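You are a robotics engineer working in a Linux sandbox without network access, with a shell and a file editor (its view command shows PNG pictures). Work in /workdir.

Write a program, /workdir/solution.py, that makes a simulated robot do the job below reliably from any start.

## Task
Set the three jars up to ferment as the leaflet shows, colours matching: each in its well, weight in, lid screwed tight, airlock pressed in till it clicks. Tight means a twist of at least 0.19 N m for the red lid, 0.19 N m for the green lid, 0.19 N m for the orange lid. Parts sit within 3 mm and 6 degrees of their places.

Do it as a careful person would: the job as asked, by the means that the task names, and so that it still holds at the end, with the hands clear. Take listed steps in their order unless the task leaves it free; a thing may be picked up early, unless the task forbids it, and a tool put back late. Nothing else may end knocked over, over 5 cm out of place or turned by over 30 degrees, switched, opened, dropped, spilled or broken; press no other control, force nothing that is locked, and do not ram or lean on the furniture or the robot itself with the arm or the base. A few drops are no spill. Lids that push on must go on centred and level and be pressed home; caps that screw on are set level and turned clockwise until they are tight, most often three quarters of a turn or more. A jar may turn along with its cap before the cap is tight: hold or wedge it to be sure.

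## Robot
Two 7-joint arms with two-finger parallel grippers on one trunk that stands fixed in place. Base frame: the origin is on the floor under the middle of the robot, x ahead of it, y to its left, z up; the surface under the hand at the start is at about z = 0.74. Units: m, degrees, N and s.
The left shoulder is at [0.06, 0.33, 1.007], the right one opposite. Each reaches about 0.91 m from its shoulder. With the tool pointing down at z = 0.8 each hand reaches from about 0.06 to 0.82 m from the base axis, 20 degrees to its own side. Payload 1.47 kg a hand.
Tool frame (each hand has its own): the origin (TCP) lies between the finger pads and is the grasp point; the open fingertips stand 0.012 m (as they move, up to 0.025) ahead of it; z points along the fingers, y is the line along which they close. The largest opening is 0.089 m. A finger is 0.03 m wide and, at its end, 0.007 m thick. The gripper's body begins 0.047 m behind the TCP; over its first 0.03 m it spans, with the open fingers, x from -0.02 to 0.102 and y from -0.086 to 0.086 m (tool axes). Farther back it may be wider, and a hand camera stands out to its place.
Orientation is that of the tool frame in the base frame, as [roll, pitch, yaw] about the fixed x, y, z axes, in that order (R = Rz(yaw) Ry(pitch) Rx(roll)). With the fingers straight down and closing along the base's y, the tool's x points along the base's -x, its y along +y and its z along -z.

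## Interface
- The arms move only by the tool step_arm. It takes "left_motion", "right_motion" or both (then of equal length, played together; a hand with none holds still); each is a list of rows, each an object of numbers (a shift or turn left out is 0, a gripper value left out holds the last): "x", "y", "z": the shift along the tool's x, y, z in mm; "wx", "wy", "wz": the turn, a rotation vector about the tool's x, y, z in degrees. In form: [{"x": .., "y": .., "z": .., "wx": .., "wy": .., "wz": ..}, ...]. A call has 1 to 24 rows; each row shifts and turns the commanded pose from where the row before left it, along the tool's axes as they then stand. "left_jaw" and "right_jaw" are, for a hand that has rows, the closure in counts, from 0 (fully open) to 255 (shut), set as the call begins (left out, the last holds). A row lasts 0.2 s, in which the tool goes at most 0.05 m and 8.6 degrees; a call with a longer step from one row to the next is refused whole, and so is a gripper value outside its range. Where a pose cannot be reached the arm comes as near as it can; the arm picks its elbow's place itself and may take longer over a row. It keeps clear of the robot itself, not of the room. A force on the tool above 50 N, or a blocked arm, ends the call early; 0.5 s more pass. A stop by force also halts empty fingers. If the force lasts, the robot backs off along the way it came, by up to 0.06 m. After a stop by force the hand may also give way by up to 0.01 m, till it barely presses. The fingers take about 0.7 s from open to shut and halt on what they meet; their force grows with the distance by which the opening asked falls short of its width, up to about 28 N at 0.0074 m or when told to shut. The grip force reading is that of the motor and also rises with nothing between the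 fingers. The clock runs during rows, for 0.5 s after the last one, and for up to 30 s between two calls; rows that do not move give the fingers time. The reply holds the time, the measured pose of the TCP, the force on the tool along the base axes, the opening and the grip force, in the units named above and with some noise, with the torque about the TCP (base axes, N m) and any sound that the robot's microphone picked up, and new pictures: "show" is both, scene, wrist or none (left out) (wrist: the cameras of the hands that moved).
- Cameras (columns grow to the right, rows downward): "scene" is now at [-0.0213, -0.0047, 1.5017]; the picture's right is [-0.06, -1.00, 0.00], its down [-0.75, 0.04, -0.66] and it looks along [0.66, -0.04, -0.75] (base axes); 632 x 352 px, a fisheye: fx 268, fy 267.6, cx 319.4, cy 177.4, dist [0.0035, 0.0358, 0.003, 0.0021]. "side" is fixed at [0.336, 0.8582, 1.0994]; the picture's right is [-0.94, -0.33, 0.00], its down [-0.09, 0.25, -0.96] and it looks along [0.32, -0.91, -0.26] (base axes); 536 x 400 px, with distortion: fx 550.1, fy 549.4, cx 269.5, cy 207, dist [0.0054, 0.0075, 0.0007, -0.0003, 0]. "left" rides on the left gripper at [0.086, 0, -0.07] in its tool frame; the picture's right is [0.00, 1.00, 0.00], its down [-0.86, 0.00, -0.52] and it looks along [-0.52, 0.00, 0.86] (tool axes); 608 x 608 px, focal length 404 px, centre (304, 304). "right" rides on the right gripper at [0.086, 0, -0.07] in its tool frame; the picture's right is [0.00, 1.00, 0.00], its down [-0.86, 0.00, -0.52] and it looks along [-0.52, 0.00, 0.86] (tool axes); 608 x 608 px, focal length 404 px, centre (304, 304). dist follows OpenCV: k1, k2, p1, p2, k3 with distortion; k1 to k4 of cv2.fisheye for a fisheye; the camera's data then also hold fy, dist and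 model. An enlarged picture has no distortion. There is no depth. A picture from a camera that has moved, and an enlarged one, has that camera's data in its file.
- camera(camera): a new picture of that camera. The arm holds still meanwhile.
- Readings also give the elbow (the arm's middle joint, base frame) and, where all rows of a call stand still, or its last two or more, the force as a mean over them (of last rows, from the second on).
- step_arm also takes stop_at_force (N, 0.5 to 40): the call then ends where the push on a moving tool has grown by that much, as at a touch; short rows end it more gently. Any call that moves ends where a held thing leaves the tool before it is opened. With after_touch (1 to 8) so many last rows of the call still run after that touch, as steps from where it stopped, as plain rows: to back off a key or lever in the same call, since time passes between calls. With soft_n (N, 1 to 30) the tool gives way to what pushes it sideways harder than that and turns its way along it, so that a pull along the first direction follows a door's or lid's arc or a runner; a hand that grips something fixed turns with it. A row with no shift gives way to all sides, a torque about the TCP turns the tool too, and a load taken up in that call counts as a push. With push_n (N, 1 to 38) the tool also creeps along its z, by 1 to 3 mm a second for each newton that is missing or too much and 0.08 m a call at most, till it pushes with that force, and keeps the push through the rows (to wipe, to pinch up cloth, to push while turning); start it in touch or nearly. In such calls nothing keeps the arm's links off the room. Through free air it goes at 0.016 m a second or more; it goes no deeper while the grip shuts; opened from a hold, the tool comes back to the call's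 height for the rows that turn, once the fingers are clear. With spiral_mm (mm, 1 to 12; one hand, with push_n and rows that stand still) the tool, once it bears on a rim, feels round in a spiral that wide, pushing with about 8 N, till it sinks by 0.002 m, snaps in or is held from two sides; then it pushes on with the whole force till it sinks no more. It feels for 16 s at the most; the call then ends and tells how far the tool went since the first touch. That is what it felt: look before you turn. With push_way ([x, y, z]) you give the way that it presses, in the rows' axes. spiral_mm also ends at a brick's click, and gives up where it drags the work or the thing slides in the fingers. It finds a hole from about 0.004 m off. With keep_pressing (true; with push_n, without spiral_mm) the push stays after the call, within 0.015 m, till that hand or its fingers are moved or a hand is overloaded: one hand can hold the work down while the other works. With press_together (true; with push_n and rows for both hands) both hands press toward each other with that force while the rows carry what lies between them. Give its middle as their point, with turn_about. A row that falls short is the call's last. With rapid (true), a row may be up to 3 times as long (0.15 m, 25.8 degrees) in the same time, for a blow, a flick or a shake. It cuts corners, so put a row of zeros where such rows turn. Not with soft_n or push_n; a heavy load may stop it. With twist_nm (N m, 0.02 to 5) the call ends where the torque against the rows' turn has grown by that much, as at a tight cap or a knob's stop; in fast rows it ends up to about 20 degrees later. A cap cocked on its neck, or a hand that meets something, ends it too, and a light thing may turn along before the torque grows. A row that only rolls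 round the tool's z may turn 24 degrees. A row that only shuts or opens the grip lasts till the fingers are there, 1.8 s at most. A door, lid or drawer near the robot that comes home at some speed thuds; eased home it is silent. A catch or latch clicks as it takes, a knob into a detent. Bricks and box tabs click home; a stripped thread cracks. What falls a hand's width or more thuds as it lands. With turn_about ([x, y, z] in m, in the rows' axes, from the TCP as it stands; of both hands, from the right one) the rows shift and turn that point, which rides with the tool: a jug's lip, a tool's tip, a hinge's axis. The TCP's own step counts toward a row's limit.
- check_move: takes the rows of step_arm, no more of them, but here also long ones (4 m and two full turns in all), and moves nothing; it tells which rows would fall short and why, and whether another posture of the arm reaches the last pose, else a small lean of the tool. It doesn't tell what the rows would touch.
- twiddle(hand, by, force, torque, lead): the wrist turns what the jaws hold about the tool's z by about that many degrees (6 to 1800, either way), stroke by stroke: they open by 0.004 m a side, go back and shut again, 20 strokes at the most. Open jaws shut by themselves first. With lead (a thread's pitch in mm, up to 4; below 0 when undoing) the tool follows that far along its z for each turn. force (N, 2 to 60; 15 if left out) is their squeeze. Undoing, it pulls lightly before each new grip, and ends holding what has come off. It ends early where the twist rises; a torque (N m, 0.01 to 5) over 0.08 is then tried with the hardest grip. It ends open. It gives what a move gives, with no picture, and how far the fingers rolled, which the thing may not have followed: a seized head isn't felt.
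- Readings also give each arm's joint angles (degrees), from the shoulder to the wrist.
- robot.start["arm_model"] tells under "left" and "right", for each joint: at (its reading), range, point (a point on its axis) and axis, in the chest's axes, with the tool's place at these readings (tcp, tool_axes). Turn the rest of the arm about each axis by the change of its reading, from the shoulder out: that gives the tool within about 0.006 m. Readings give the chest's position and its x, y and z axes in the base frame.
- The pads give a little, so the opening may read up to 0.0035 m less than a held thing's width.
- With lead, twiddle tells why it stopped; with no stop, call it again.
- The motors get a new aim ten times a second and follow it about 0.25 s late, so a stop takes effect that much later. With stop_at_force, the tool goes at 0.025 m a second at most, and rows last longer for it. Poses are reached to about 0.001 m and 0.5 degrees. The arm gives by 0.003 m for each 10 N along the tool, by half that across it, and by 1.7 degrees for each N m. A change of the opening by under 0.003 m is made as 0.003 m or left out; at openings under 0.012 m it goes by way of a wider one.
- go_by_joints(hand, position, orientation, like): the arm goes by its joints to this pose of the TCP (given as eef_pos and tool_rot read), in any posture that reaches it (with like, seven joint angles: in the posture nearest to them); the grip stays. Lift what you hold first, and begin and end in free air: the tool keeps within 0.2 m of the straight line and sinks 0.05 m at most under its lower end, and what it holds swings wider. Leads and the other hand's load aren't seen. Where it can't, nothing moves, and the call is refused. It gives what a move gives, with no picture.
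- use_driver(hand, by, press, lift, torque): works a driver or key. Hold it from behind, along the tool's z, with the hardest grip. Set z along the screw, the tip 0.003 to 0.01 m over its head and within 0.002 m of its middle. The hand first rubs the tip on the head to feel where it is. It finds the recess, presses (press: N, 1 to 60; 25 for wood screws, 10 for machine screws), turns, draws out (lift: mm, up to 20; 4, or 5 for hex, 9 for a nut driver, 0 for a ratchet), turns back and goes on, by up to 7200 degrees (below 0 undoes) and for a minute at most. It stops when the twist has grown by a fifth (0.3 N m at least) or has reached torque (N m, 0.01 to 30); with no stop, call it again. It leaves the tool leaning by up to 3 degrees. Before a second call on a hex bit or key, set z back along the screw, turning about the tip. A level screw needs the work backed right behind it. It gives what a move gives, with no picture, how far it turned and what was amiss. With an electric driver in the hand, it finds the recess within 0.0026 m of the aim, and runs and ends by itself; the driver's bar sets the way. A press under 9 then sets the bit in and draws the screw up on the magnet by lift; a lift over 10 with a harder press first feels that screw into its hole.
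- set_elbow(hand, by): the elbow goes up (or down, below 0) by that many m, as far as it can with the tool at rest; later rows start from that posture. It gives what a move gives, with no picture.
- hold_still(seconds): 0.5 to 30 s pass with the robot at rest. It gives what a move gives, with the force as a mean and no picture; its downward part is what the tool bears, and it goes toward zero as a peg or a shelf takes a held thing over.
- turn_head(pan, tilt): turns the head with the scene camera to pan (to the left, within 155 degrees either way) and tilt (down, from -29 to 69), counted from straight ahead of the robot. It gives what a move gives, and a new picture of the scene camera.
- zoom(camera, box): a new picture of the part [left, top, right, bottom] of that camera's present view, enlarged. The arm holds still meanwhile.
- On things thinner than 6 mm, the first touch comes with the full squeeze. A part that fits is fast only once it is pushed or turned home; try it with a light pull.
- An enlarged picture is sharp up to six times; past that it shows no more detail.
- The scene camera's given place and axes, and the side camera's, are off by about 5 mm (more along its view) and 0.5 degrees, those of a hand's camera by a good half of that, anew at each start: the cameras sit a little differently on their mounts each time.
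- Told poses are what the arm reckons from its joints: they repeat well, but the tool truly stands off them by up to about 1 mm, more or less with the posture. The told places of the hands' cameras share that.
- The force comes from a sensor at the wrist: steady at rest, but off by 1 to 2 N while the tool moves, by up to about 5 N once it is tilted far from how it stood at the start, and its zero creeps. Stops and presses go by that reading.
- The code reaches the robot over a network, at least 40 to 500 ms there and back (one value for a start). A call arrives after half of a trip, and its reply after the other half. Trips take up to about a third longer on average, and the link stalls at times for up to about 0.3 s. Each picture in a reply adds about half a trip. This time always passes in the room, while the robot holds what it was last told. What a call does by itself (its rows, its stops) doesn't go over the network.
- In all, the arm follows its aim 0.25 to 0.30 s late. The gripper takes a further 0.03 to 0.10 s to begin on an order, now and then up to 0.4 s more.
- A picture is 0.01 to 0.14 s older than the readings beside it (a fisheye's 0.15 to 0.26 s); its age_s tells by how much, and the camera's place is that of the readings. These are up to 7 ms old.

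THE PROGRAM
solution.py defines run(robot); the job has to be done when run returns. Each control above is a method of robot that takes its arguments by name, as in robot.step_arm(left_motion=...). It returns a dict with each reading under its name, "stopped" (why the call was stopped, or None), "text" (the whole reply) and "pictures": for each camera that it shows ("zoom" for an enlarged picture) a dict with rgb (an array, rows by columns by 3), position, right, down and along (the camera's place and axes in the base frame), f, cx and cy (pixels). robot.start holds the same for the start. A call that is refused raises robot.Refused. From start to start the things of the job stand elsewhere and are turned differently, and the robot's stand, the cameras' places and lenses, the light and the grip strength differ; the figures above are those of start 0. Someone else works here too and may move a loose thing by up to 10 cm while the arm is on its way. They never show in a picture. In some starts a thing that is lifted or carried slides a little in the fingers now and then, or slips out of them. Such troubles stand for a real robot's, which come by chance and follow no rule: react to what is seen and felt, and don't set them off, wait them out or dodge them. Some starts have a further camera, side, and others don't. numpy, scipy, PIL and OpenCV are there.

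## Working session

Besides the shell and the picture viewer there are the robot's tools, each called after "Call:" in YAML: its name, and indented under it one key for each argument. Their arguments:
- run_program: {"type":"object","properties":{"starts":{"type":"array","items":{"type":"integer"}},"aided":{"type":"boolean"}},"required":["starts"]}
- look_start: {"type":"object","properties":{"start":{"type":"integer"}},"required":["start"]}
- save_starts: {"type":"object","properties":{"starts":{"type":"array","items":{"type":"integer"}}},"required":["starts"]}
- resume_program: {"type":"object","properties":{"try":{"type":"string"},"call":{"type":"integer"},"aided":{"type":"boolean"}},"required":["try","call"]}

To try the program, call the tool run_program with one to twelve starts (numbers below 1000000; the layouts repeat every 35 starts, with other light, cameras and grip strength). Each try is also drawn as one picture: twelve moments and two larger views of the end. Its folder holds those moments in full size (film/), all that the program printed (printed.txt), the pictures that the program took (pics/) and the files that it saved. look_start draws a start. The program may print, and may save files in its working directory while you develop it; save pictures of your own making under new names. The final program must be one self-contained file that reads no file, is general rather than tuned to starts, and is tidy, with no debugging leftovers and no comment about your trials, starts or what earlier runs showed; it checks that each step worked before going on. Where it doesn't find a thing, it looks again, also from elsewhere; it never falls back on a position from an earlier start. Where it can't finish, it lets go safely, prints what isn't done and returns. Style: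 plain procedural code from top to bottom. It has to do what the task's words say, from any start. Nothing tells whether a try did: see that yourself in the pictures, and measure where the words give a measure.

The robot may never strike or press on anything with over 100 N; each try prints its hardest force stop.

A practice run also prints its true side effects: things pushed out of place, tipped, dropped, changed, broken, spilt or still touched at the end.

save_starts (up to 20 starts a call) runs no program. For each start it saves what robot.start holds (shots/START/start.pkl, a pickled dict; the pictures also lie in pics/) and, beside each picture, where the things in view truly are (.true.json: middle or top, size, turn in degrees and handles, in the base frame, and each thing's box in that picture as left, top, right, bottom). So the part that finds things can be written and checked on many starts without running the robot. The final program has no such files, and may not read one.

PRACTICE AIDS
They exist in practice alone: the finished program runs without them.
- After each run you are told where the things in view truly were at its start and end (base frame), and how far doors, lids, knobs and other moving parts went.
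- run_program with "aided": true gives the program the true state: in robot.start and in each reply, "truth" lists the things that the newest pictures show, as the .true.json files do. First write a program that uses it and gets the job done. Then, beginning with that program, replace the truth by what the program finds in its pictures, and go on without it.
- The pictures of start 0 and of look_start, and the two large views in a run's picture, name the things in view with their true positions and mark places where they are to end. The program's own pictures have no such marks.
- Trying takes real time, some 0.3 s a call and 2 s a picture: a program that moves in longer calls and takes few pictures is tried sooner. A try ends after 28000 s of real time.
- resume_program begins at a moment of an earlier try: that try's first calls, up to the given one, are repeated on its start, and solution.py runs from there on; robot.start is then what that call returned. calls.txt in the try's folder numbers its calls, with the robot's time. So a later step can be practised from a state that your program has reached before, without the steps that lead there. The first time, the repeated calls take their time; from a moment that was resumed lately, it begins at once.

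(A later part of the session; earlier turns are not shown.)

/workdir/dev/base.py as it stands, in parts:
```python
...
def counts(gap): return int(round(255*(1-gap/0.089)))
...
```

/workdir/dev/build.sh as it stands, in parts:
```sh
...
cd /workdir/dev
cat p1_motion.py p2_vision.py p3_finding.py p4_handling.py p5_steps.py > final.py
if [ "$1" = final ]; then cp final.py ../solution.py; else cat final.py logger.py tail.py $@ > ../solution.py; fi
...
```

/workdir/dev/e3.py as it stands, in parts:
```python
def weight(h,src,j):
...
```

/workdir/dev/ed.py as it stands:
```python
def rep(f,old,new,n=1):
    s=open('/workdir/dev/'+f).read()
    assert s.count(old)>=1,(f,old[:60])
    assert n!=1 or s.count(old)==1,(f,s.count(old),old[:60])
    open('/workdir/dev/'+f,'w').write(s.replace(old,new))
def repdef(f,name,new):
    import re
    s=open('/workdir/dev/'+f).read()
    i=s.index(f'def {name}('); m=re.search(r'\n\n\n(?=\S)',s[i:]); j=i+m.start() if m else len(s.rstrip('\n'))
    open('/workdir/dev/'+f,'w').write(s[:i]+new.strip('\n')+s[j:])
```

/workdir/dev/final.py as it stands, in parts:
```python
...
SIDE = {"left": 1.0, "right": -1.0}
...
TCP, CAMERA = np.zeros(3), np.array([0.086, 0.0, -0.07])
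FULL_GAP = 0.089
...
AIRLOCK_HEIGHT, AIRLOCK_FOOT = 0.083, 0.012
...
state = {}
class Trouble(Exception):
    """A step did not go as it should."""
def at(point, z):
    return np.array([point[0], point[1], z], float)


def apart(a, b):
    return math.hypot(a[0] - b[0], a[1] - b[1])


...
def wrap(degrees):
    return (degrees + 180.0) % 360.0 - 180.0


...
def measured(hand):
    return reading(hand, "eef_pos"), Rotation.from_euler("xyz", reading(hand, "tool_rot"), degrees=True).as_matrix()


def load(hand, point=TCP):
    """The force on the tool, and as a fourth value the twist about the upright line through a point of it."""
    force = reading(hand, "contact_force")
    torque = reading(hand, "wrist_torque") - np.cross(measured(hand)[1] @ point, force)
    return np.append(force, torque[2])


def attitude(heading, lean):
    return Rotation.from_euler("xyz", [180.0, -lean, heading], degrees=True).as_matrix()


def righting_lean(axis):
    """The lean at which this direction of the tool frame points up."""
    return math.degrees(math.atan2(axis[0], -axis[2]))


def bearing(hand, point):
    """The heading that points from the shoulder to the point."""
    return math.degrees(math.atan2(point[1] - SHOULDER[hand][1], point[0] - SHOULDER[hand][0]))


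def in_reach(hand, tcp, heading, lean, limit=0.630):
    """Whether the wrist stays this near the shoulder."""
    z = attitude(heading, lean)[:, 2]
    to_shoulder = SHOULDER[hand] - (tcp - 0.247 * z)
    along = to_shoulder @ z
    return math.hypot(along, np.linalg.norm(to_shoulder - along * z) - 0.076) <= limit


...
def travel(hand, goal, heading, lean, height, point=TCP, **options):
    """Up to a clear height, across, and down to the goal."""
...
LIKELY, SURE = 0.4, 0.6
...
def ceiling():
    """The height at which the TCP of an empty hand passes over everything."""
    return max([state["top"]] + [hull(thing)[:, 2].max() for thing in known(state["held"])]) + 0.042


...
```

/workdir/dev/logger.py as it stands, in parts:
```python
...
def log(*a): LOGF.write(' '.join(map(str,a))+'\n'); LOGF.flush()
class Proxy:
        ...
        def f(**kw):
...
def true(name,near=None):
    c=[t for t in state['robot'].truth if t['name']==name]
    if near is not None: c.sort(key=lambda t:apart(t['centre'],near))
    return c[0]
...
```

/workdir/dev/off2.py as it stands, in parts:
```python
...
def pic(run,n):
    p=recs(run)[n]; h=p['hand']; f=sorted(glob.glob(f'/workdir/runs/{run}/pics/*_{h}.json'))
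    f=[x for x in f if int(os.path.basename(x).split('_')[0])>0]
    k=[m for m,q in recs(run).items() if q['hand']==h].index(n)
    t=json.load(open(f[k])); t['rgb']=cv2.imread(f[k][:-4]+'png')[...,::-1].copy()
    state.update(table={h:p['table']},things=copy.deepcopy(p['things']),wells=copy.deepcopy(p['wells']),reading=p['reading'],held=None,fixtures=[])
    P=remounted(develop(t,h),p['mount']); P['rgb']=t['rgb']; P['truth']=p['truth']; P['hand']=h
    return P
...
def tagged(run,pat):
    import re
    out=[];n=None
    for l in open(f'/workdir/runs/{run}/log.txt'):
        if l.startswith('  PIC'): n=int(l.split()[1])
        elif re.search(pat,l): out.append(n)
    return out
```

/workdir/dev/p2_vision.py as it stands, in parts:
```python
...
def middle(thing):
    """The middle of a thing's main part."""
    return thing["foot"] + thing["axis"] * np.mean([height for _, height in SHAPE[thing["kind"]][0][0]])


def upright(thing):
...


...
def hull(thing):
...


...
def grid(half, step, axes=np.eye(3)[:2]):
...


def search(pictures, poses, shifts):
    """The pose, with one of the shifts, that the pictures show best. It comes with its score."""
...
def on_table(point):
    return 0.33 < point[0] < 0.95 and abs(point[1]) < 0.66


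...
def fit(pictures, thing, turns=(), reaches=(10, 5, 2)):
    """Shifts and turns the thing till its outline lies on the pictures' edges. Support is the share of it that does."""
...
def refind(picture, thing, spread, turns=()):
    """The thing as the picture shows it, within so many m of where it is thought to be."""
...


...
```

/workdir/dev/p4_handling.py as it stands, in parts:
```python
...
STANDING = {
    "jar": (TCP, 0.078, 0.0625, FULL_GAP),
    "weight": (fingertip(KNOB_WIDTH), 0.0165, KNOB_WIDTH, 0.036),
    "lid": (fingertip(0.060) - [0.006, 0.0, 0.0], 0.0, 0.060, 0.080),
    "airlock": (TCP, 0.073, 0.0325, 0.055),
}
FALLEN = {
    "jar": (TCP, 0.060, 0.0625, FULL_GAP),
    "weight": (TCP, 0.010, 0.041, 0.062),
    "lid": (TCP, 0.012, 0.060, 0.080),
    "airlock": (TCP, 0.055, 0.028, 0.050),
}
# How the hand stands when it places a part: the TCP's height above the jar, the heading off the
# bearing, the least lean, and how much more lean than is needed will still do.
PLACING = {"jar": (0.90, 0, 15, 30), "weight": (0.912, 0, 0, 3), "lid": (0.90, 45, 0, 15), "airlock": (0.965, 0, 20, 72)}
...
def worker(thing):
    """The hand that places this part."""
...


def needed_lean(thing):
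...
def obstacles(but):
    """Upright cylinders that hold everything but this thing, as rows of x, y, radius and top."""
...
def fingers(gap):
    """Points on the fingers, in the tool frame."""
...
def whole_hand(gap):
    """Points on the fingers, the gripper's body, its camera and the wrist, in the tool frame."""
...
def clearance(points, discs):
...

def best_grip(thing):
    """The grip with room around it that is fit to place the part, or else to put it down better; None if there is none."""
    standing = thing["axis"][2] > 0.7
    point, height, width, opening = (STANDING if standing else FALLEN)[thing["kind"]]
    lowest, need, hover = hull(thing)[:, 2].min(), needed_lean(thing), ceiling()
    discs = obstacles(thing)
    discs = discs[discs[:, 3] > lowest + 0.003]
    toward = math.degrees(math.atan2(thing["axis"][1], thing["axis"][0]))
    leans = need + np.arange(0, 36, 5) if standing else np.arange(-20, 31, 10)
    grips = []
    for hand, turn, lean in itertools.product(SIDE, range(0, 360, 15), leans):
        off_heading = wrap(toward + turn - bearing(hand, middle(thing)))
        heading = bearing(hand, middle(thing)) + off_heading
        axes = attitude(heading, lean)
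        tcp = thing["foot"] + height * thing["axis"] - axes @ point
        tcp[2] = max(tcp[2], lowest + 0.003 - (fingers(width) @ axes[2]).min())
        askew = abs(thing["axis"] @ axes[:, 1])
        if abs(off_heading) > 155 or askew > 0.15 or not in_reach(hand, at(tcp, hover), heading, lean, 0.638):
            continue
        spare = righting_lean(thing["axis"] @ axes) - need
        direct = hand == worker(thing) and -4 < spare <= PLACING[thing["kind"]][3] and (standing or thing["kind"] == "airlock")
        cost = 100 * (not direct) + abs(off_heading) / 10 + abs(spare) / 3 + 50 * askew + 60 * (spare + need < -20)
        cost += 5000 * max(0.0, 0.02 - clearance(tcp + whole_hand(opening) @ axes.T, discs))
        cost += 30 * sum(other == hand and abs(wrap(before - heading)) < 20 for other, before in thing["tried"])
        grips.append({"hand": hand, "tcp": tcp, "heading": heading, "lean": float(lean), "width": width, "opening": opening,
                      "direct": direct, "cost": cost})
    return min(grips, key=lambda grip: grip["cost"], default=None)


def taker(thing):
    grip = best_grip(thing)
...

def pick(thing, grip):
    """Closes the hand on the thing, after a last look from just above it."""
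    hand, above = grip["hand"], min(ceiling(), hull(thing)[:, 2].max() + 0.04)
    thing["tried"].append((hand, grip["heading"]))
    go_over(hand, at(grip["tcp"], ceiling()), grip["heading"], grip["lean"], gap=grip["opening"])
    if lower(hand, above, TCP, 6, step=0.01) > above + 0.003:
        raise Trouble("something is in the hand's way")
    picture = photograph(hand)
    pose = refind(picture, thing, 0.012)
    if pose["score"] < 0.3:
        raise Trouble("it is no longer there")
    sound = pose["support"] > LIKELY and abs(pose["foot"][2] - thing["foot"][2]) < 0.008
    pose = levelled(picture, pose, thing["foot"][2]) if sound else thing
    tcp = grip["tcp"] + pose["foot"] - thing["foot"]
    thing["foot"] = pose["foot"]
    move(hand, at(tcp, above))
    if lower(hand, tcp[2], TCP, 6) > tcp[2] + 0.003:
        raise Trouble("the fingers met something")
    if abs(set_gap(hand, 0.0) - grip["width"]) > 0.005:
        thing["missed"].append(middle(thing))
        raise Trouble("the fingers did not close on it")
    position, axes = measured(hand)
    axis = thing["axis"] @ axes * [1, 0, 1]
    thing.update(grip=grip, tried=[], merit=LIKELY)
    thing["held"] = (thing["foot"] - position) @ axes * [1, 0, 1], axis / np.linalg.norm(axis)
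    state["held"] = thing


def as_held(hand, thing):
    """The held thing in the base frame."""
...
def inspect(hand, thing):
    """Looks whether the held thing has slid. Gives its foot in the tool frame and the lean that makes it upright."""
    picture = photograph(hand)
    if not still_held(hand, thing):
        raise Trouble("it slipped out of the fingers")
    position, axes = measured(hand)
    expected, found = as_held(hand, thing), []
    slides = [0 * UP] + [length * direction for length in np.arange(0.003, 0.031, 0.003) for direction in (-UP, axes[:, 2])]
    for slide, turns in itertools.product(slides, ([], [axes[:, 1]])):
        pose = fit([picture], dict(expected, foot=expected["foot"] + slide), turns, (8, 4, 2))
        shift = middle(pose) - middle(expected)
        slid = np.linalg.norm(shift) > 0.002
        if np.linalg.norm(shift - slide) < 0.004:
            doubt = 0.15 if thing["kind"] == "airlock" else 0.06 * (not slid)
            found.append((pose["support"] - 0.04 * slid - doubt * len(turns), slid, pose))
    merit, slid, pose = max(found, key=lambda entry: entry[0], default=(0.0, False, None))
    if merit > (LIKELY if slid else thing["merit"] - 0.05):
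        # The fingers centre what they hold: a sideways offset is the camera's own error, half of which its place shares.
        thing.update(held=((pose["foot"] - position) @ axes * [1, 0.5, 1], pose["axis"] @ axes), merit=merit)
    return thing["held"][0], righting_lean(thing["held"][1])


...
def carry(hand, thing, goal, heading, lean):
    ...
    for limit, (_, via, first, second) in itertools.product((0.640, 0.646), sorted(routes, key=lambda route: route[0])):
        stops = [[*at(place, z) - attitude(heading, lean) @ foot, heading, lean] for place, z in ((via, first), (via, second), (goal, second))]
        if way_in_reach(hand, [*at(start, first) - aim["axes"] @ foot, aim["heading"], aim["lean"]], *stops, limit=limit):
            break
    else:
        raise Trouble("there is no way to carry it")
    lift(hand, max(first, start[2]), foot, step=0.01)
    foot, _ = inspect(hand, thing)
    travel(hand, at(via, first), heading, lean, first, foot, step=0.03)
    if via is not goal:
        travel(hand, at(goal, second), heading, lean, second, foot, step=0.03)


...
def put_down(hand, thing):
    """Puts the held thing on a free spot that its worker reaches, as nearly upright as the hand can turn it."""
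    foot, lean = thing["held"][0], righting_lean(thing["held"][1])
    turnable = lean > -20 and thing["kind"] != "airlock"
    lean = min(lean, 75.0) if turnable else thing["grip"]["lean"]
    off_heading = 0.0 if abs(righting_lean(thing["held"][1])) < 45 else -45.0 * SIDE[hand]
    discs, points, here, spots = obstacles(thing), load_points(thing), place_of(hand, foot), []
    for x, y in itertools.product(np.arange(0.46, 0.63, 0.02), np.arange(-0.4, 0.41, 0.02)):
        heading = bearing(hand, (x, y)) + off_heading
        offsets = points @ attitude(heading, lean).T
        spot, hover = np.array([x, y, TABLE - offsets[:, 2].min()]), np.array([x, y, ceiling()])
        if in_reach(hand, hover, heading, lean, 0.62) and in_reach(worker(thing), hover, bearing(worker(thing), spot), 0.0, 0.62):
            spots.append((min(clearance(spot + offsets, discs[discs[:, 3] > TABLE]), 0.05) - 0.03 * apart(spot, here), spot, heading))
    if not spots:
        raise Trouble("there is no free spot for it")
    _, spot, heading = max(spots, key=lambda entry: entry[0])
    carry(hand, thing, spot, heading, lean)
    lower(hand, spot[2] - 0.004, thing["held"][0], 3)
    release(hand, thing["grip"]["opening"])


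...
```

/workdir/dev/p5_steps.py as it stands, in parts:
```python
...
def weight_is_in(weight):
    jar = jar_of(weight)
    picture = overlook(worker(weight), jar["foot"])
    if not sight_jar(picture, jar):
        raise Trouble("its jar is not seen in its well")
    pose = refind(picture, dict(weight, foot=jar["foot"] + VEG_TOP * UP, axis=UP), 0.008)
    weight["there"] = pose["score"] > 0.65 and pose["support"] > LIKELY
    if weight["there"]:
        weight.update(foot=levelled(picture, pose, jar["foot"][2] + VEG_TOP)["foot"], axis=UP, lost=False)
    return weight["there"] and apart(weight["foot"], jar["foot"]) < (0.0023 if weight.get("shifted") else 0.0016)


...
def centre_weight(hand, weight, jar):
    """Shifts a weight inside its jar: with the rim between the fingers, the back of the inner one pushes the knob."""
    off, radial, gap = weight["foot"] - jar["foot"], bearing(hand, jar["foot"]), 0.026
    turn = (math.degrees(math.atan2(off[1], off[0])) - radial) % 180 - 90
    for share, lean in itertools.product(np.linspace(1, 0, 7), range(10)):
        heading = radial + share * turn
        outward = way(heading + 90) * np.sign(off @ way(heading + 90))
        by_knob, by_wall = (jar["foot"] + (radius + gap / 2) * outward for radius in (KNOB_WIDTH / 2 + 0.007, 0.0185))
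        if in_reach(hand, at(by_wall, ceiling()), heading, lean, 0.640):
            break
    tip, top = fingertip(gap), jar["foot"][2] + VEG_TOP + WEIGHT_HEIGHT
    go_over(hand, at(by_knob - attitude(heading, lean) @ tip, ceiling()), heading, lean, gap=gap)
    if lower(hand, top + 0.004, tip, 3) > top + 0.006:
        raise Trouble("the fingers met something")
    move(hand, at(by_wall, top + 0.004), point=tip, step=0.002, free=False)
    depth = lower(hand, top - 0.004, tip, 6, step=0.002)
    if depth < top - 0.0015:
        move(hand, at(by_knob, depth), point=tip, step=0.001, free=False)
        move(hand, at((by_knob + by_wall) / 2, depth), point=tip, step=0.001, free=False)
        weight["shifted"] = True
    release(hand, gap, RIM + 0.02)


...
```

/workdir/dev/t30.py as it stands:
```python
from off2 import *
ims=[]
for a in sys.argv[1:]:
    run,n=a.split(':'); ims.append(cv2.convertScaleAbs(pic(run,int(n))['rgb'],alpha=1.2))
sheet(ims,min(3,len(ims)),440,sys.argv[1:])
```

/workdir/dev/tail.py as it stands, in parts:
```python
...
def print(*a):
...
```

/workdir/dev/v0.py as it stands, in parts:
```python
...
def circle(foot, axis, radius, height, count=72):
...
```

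View /workdir/dev/m.png

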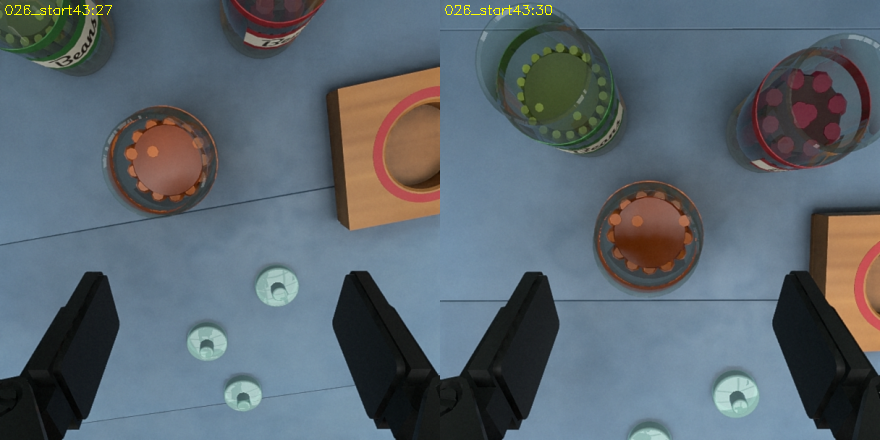

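```bash
cd /workdir/dev; cat > t31.py <<'E'
from off2 import *
import re
out=collections.defaultdict(list)
for run in [r for r in sorted(os.listdir('/workdir/runs')) if r[:3] in ('015','021','026')]:
    g=None
    for l in open(f'/workdir/runs/{run}/log.txt'):
        m=re.match(r'# grip (\w+) (\w+)',l)
        if m: g=m.groups()
        elif l.startswith('  PIC') and g:
            n=int(l.split()[1]); P=pic(run,n); t=state['things'][g[1],g[0]]; p=search([P],[t],grid(0.03,0.001)); f=fit([P],p)
            out[g[1],upright(t)].append((round(apart(p['foot'],t['foot'])*1000,1),round(p['score'],2),round(f['support'],2),round((f['foot']-t['foot'])[2]*1000,1),f'{run}:{n}')); g=None
for k,v in out.items():
    v.sort(reverse=True); print(k,len(v),v[:4],'min score',min(x[1] for x in v[2:] or v),'unsound',sum(x[2]<=.4 or abs(x[3])>8 for x in v))
E
python3 t31.py; python3 - <<'E'
import cv2,json,numpy as np
for s in (0,):
    t=json.load(open(f'/workdir/shots/{s}/pics/000_scene.json')); im=cv2.imread(f'/workdir/shots/{s}/pics/000_scene.png')
    K=np.array([[t['f'],0,t['cx']],[0,t['fy'],t['cy']],[0,0,1]]); R=np.array([t['right'],t['down'],t['along']])
    im=cv2.resize(im,None,fx=2,fy=2)
    for x in np.arange(0.2,1.11,0.1):
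        for y in np.arange(-0.8,0.81,0.2):
            p=R@(np.array([x,y,0.74])-t['position']); u=cv2.fisheye.distortPoints((p[:2]/p[2]).reshape(1,1,2),K,np.array(t['dist']))[0,0]*2
            cv2.circle(im,tuple(u.astype(int)),2,(0,255,255),-1)
            if abs(y-0.6)<.01: cv2.putText(im,'%.1f'%x,tuple(u.astype(int)),0,0.4,(0,255,255))
    cv2.imwrite('/workdir/dev/m.png',im)
E
```

```text
('jar', np.True_) 76 [(41.0, 0.42, np.float64(0.2), np.float64(-14.5), '015_start0:51'), (37.5, 0.0, 0.0, np.float64(0.0), '015_start9:34'), (26.4, 0.77, np.float64(0.5), np.float64(2.1), '026_start43:30'), (2.2, 0.77, np.float64(0.49), np.float64(-0.4), '026_start77:54')] min score 0.64 unsound 3
('weight', np.True_) 92 [(41.0, 0.0, 0.0, np.float64(0.0), '026_start77:109'), (40.4, 0.0, 0.0, np.float64(0.0), '021_start36:99'), (2.2, 0.93, np.float64(0.98), np.float64(0.1), '026_start77:209'), (1.4, 0.94, np.float64(0.94), np.float64(-0.4), '026_start48:196')] min score 0.86 unsound 2
('lid', np.True_) 56 [(2.0, 0.68, np.float64(0.47), np.float64(-0.5), '026_start50:458'), (1.4, 0.91, np.float64(0.97), np.float64(-0.2), '026_start48:220'), (1.4, 0.91, np.float64(0.97), np.float64(-1.4), '021_start36:311'), (1.4, 0.91, np.float64(0.96), np.float64(-0.1), '026_start43:339')] min score 0.69 unsound 0
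('airlock', np.True_) 37 [(1.4, 0.86, np.float64(1.0), np.float64(-2.2), '021_start36:456'), (1.4, 0.8, np.float64(0.98), np.float64(0.7), '021_start39:523'), (1.4, 0.78, np.float64(0.92), np.float64(-0.0), '021_start39:417'), (1.4, 0.7, np.float64(1.0), np.float64(0.7), '015_start10:587')] min score 0.61 unsound 0
('weight', np.False_) 3 [(1.4, 0.78, np.float64(0.56), np.float64(0.1), '026_start77:192'), (1.0, 0.79, np.float64(0.72), np.float64(0.4), '021_start47:146'), (0.0, 0.76, np.float64(0.24), np.float64(0.5), '021_start47:127')] min score 0.76 unsound 1
('airlock', np.False_) 8 [(2.2, 0.68, np.float64(0.74), np.float64(-1.2), '026_start49:601'), (2.0, 0.68, np.float64(0.78), np.float64(2.3), '026_start48:578'), (2.0, 0.66, np.float64(0.83), np.float64(1.5), '026_start48:614'), (1.4, 0.63, np.float64(0.82), np.float64(0.3), '026_start48:630')] min score 0.62 unsound 0
('lid', np.False_) 8 [(1.0, 0.81, np.float64(0.48), np.float64(-0.7), '026_start50:273'), (1.0, 0.77, np.float64(0.41), np.float64(-0.8), '026_start50:294'), (0.0, 0.81, np.float64(0.48), np.float64(0.2), '026_start50:351'), (0.0, 0.81, np.float64(0.48), np.float64(-0.2), '026_start50:333')] min score 0.44 unsound 1
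```

View /workdir/dev/m.png

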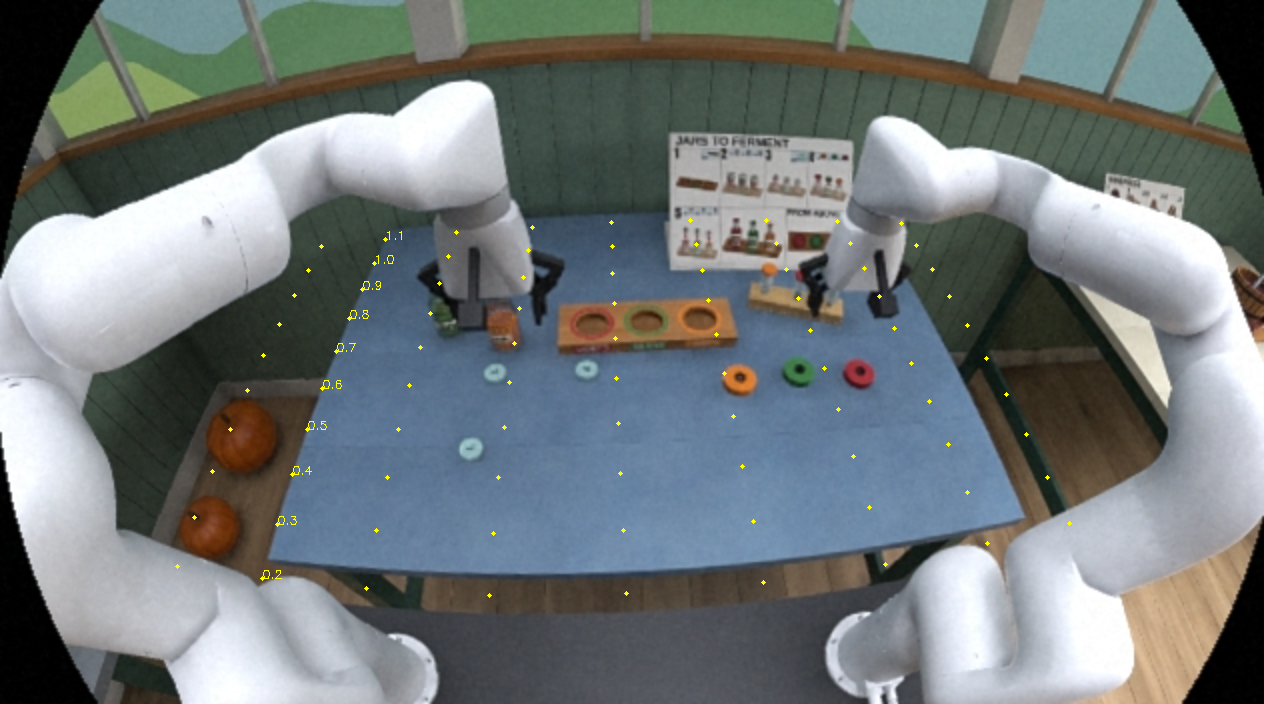

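```bash
cd /workdir/dev; python3 - <<'E'
import json
T=json.load(open('/workdir/shots/0/pics/000_scene.true.json'))['things']
for t in T:
    if 'board' in t['name'] or 'stand' in t['name']: print(t)
from ed import *
rep('p2_vision.py','return 0.33 < point[0] < 0.95 and abs(point[1]) < 0.66','return 0.27 < point[0] < 1.02 and abs(point[1]) < 0.66')
# last look
rep('p4_handling.py','''    pose = refind(picture, thing, 0.012)
    if pose["score"] < 0.3:
        raise Trouble("it is no longer there")
''','''    pose = search([picture], [thing], grid(0.03, 0.001))
    if pose["score"] < 0.3 or apart(pose["foot"], thing["foot"]) > 0.006:
        raise Trouble("it is no longer there")
    pose = fit([picture], pose)
''')
# weights
rep('p5_steps.py','(0.0023 if weight.get("shifted") else 0.0016)','(0.0016 if weight.get("shifts", 0) < 2 else 0.0023)')
rep('p5_steps.py','weight["shifted"] = True','weight["shifts"] = weight.get("shifts", 0) + 1')
# grips
rep('p4_handling.py','''    "airlock": (TCP, 0.055, 0.028, 0.050),
}
''','''    "airlock": (TCP, 0.055, 0.028, 0.050),
}
BY_ITS_ENDS = (TCP + [0.0, 0.0, 0.003], AIRLOCK_HEIGHT / 2, AIRLOCK_HEIGHT, FULL_GAP)
''')
repdef('p4_handling.py','best_grip','''def best_grip(thing):
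    """The grip with room around it that is fit to place the part, or else to put it down better; None if there is none."""
    kind, standing = thing["kind"], thing["axis"][2] > 0.7
    holds = [STANDING[kind]] if standing else [FALLEN[kind], BY_ITS_ENDS] if kind == "airlock" else [FALLEN[kind]]
    lowest, need, hover = hull(thing)[:, 2].min(), needed_lean(thing), ceiling()
    discs = obstacles(thing)
    discs = discs[discs[:, 3] > lowest + 0.003]
    toward = math.degrees(math.atan2(thing["axis"][1], thing["axis"][0]))
    leans = need + np.arange(0, 36, 5) if standing else np.arange(-20, 61, 10)
    grips = []
    for hold, hand, turn, lean in itertools.product(holds, SIDE, range(0, 360, 15), leans):
        point, height, width, opening = hold
        off_heading = wrap(toward + turn - bearing(hand, middle(thing)))
        heading = bearing(hand, middle(thing)) + off_heading
        axes = attitude(heading, lean)
        tcp = thing["foot"] + height * thing["axis"] - axes @ point
        tcp[2] = max(tcp[2], lowest + 0.003 - (fingers(width) @ axes[2]).min())
        askew = abs(math.degrees(math.asin(abs(thing["axis"] @ axes[:, 1]))) - 90 * (hold is BY_ITS_ENDS))
        if abs(off_heading) > 155 or askew > 16 or not in_reach(hand, at(tcp, hover), heading, lean, 0.638):
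            continue
        spare = righting_lean(thing["axis"] @ axes) - need
        direct = hand == worker(thing) and -4 < spare <= PLACING[kind][3] and (standing or hold is FALLEN["airlock"])
        room = clearance(tcp + whole_hand(opening) @ axes.T, discs)
        cost = 100 * (not direct) + abs(off_heading) / 10 + 3 * askew + 5000 * max(0.0, 0.02 - room) + 15000 * max(0.0, -room)
        cost += 100 if hold is BY_ITS_ENDS else abs(spare) / 3 + 60 * (spare + need < -20)
        cost += 30 * sum(other == hand and abs(wrap(before - heading)) < 20 for other, before in thing["tried"])
        grips.append({"hand": hand, "tcp": tcp, "heading": heading, "lean": float(lean), "height": height, "width": width,
                      "opening": opening, "direct": direct, "cost": cost})
    return min(grips, key=lambda grip: grip["cost"], default=None)
''')
rep('p4_handling.py','''    position, axes = measured(hand)
    axis = thing["axis"] @ axes * [1, 0, 1]
    thing.update(grip=grip, tried=[], merit=LIKELY)
    thing["held"] = (thing["foot"] - position) @ axes * [1, 0, 1], axis / np.linalg.norm(axis)
    state["held"] = thing
''','''    thing.update(grip=grip, tried=[], merit=LIKELY)
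    thing["held"] = in_hand(hand, thing, 0.0)
    state["held"] = thing
''')
rep('p4_handling.py','''def pick(thing, grip):''','''def in_hand(hand, pose, share):
    """A gripped thing's foot and axis in the tool frame. The fingers centre and align it: only a share of its side offset counts."""
    position, axes = measured(hand)
    height, (x, y, z) = pose["grip"]["height"], pose["axis"] @ axes
    axis = np.array([x, round(y), z]) / math.hypot(x, round(y), z)
    return (pose["foot"] + height * pose["axis"] - position) @ axes * [1, share, 1] - height * axis, axis


def pick(thing, grip):''')
rep('p4_handling.py','''        # The fingers centre what they hold: a sideways offset is the camera's own error, half of which its place shares.
        thing.update(held=((pose["foot"] - position) @ axes * [1, 0.5, 1], pose["axis"] @ axes), merit=merit)
''','''        thing.update(held=in_hand(hand, pose, 0.5), merit=merit)
''')
rep('p4_handling.py','''    position, axes = measured(hand)
    expected, found = as_held(hand, thing), []''','''    axes, expected, found = measured(hand)[1], as_held(hand, thing), []''')
# gentle carry
rep('p4_handling.py','''    travel(hand, at(via, first), heading, lean, first, foot, step=0.03)
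    if via is not goal:
        travel(hand, at(goal, second), heading, lean, second, foot, step=0.03)
''','''    travel(hand, at(via, first), heading, lean, first, foot, step=0.014, turn=4.0)
    if via is not goal:
        travel(hand, at(goal, second), heading, lean, second, foot, step=0.014)
''')
# lid on edge
rep('p4_handling.py','''    foot, lean = thing["held"][0], righting_lean(thing["held"][1])
    turnable = lean > -20 and thing["kind"] != "airlock"
    lean = min(lean, 75.0) if turnable else thing["grip"]["lean"]
    off_heading = 0.0 if abs(righting_lean(thing["held"][1])) < 45 else -45.0 * SIDE[hand]
''','''    foot, righting = thing["held"][0], righting_lean(thing["held"][1])
    lean = min(righting, 75.0) if righting > -20 and thing["kind"] != "airlock" else thing["grip"]["lean"]
    if thing["kind"] == "lid" and 60 < righting - lean < 90:
        # It would topple back from that slant, so it is stood on its edge, to be taken anew.
        lean = righting - 90.5
    off_heading = 0.0 if abs(righting) < 45 else -45.0 * SIDE[hand]
''')
E
grep -n "def study" -A12 p2_vision.py | head -5; python3 - <<'E'
import sys; sys.path.insert(0,'/workdir/dev')
from off2 import *
print(tagged('026_start50','study'))
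E
python3 t30.py 026_start50:311 026_start50:313 026_start50:315
```

```text
{'name': 'jar board', 'centre': [0.707, -0.058, 0.754], 'size': [0.34, 0.11, 0.028], 'yaw': -89.0, 'tilt': 0, 'foot_top_z': [0.74, 0.768], 'box': [280, 149, 369, 177]}
{'name': 'airlock stand', 'centre': [0.758, -0.377, 0.754], 'size': [0.2, 0.055, 0.028], 'yaw': -107.0, 'tilt': 0, 'foot_top_z': [0.74, 0.768], 'box': [373, 140, 421, 164]}
298:def study(pictures, thing):
299-    """Works out from two views how a thing lies that is not plainly upright."""
300-    pixel, found = project(pictures[0], middle(thing)), []
301-    for floor in (TABLE, TABLE + BOARD_TOP):
302-        for rest in RESTS[thing["kind"]]:
[232, 252, 270, 291, 309, 330, 348, 372]Traceback (most recent call last):
  File "/workdir/dev/t30.py", line 4, in <module>
    run,n=a.split(':'); ims.append(cv2.convertScaleAbs(pic(run,int(n))['rgb'],alpha=1.2))
                                                       ~~~^^^^^^^^^^^^
  File "/workdir/dev/off2.py", line 10, in pic
    p=recs(run)[n]; h=p['hand']; f=sorted(glob.glob(f'/workdir/runs/{run}/pics/*_{h}.json'))
      ~~~~~~~~~^^^
KeyError: 311
```

```bash
cd /workdir/dev; wc -l p*.py; cat p1_motion.py
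```

```text
  232 p1_motion.py
  308 p2_vision.py
  216 p3_finding.py
  297 p4_handling.py
  266 p5_steps.py
   22 pic.py
   36 prof.py
 1377 total
"""Sets three jars up to ferment: jars into their wells, then weights, lids and airlocks."""
import itertools
import math

import cv2
import numpy as np
from scipy.optimize import least_squares
from scipy.spatial.transform import Rotation

COLOURS = ("red", "green", "orange")
UP = np.array([0.0, 0.0, 1.0])

# The robot. A hand's attitude is its heading (where its camera side points) and its lean from
# straight down toward that heading, so the fingers always close along a level line.
SIDE = {"left": 1.0, "right": -1.0}
SHOULDER = {"left": np.array([0.06, 0.33, 1.007]), "right": np.array([0.06, -0.33, 1.007])}
OTHER = {"left": "right", "right": "left"}
TCP, CAMERA = np.zeros(3), np.array([0.086, 0.0, -0.07])
FULL_GAP = 0.089
# How far the aim of a pushing hand is shifted along x, y and z for each N that is amiss.
GIVE = np.array([0.0003, 0.0003, 0.0005])

# Heights above the table and sizes of the parts, in m.
TABLE = 0.74
BOARD_TOP, WELL_FLOOR, WELL_PITCH = 0.028, 0.008, 0.105
JAR_HEIGHT, JAR_RADIUS, VEG_TOP = 0.108, 0.0315, 0.070
WEIGHT_HEIGHT, KNOB_WIDTH = 0.022, 0.014
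LID_SKIRT, LID_HEIGHT, LID_RADIUS = 0.016, 0.020, 0.030
AIRLOCK_HEIGHT, AIRLOCK_FOOT = 0.083, 0.012
RIM = TABLE + WELL_FLOOR + JAR_HEIGHT

state = {}


class Trouble(Exception):
    """A step did not go as it should."""


def at(point, z):
    return np.array([point[0], point[1], z], float)


def apart(a, b):
    return math.hypot(a[0] - b[0], a[1] - b[1])


def way(degrees):
    return np.array([math.cos(math.radians(degrees)), math.sin(math.radians(degrees)), 0.0])


def wrap(degrees):
    return (degrees + 180.0) % 360.0 - 180.0


# ---------------------------------------------------------------------------------------- moving

def call(name, **given):
    try:
        reply = getattr(state["robot"], name)(**given)
    except state["robot"].Refused as refusal:
        raise Trouble(f"{name} was refused: {refusal}")
    if "left_eef_pos" in reply:
        state["reading"] = reply
    state["clicks"] += any(sound in reply["text"].partition("heard:")[2] for sound in ("snap", "click"))
    return reply


def reading(hand, name):
    return np.array(state["reading"][f"{hand}_{name}"], float)


def measured(hand):
    return reading(hand, "eef_pos"), Rotation.from_euler("xyz", reading(hand, "tool_rot"), degrees=True).as_matrix()


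def load(hand, point=TCP):
    """The force on the tool, and as a fourth value the twist about the upright line through a point of it."""
    force = reading(hand, "contact_force")
    torque = reading(hand, "wrist_torque") - np.cross(measured(hand)[1] @ point, force)
    return np.append(force, torque[2])


def attitude(heading, lean):
    return Rotation.from_euler("xyz", [180.0, -lean, heading], degrees=True).as_matrix()


def righting_lean(axis):
    """The lean at which this direction of the tool frame points up."""
    return math.degrees(math.atan2(axis[0], -axis[2]))


def bearing(hand, point):
    """The heading that points from the shoulder to the point."""
    return math.degrees(math.atan2(point[1] - SHOULDER[hand][1], point[0] - SHOULDER[hand][0]))


def in_reach(hand, tcp, heading, lean, limit=0.630):
    """Whether the wrist stays this near the shoulder."""
    z = attitude(heading, lean)[:, 2]
    to_shoulder = SHOULDER[hand] - (tcp - 0.247 * z)
    along = to_shoulder @ z
    return math.hypot(along, np.linalg.norm(to_shoulder - along * z) - 0.076) <= limit


def way_in_reach(hand, *poses, limit=0.640):
    """Whether the straight moves through these poses, each of x, y, z, heading and lean, stay in reach."""
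    between = np.concatenate([np.linspace(first, second, 8)[1:] for first, second in zip(poses, poses[1:])])
    return all(in_reach(hand, pose[:3], pose[3], pose[4], limit) for pose in between)


def least_lean(hand, tcp, off_heading=0.0, limit=0.630):
    for lean in range(60):
        if in_reach(hand, tcp, bearing(hand, tcp) + off_heading, lean, limit):
            return float(lean)
    raise Trouble("it is out of reach")


def fingertip(gap):
    """The middle between the fingertips in the tool frame: they advance as they close."""
    return np.array([0.0, 0.0, math.sqrt(0.055 ** 2 - (0.0355 - (FULL_GAP - gap) / 2) ** 2) - 0.030])


def place_of(hand, point=TCP):
    """Where a point of the tool frame is commanded to be."""
    aim = state[hand]
    return aim["position"] + aim["axes"] @ point


def follow_reading(hand, share):
    """Draws the record of the commanded pose toward the measured one."""
    aim = state[hand]
    position, axes = measured(hand)
    shift = position - aim["position"]
    turn = Rotation.from_matrix(axes @ aim["axes"].T).as_rotvec()
    aim["position"] = aim["position"] + shift * (1.0 if np.linalg.norm(shift) > 0.0016 else share)
    turn = turn * (1.0 if np.linalg.norm(turn) > 0.012 else share)
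    aim["axes"] = Rotation.from_rotvec(turn).as_matrix() @ aim["axes"]


def move(hand, goal, heading=None, lean=None, point=TCP, step=0.04, turn=7.0, gap=None, free=True, **options):
    """Takes a point of the tool frame straight to the goal. A free move has to arrive; any other may be stopped."""
    aim = state[hand]
    start, heading0, lean0 = place_of(hand, point), aim["heading"], aim["lean"]
    heading = heading0 if heading is None else heading
    lean = lean0 if lean is None else lean
    swing = math.hypot(heading - heading0, lean - lean0)
    length = np.linalg.norm(goal - start) + math.radians(swing) * np.linalg.norm(point)
    count = max(1, math.ceil(length / step), math.ceil(swing / turn))
    if gap is not None:
        options[f"{hand}_jaw"] = int(round(255 * (1 - gap / FULL_GAP)))

    def pose_at(share):
        h, l = heading0 + share * (heading - heading0), lean0 + share * (lean - lean0)
        axes = attitude(h, l)
        return {"position": start + share * (goal - start) - axes @ point, "axes": axes, "heading": h, "lean": l}

    for first in range(0, count, 24):
        last, rows = min(first + 24, count), []
        for k in range(first, last):
            pose = pose_at((k + 1) / count)
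            shift = aim["axes"].T @ (pose["position"] - aim["position"]) * 1000
            roll = Rotation.from_matrix(aim["axes"].T @ pose["axes"]).as_rotvec(degrees=True)
            rows.append(dict(zip(("x", "y", "z", "wx", "wy", "wz"), map(float, [*shift, *roll]))))
            aim = pose
        reply = call("step_arm", **{f"{hand}_motion": rows}, **options)
        position, axes = measured(hand)

        def miss(pose):
            off = Rotation.from_matrix(axes @ pose["axes"].T).magnitude()
            return np.linalg.norm(position - pose["position"]) + 0.1 * off

        short = miss(aim) > 0.008
        if reply["stopped"] or (short and free):
            aim = min((pose_at(s) for s in np.linspace(first / count, last / count, 200)), key=miss)
        state[hand] = aim
        if "now the measured one" in (reply["stopped"] or ""):
            follow_reading(hand, 1.0)
        elif free:
            follow_reading(hand, 0.2)
        if "left the tool" in (reply["stopped"] or ""):
            raise Trouble("it slipped out of the fingers")
        if free and (reply["stopped"] or short):
            raise Trouble(f"the {hand} arm did not get through: {reply['stopped'] or 'out of reach'}")
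        if reply["stopped"]:
            break
    return reply


def lower(hand, z, point, force, step=0.005, **options):
    """Lowers a point of the tool to a height, or until it meets something; gives the height reached."""
    move(hand, at(place_of(hand, point), z), point=point, step=step, free=False, stop_at_force=force, **options)
    return place_of(hand, point)[2]


def press(hand, zero, most, depth):
    """Presses down in small steps, giving way sideways, till it clicks, bears with so many N or has gone so deep."""
    clicks, floor, force = state["clicks"], place_of(hand)[2] - depth, load(hand) - zero
    while state["clicks"] == clicks and force[2] < most and place_of(hand)[2] > floor:
        move(hand, place_of(hand) + at(GIVE * force[:3], -0.002), step=0.0015, free=False)
        force = load(hand) - zero
    move(hand, measured(hand)[0], step=0.004, free=False)


def lift(hand, z, point=TCP, step=0.03, **options):
    return move(hand, at(place_of(hand, point), z), point=point, step=step, **options)


def set_gap(hand, gap, **options):
    """Sets the fingers and gives the opening that they reach."""
    jaw = {f"{hand}_motion": [{"z": 0.0}] * 3, f"{hand}_jaw": int(round(255 * (1 - gap / FULL_GAP)))}
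    call("step_arm", **jaw, **options)
    return float(reading(hand, "finger_gap"))


def swing_to(hand, position, heading, lean):
    """Goes by the joints into the plain elbow-up posture."""
    like = [-SIDE[hand] * bearing(hand, position), 0.0, 0.0, 110.0, 0.0, 70.0, 0.0]
    reply = call("go_by_joints", hand=hand, position=[float(v) for v in position],
                 orientation=[180.0, -float(lean), float(heading)], like=like)
    state[hand] = {"position": np.array(position, float), "axes": attitude(heading, lean), "heading": heading, "lean": lean}
    follow_reading(hand, 0.0)
    if reply["stopped"]:
        raise Trouble(f"the {hand} arm did not get through: {reply['stopped']}")


def travel(hand, goal, heading, lean, height, point=TCP, **options):
    """Up to a clear height, across, and down to the goal."""
    if place_of(hand, point)[2] < height - 0.003:
        lift(hand, height, point)
    move(hand, at(goal, max(height, goal[2])), heading, lean, point, **options)
    if goal[2] < height - 0.003:
        move(hand, goal, point=point)
```

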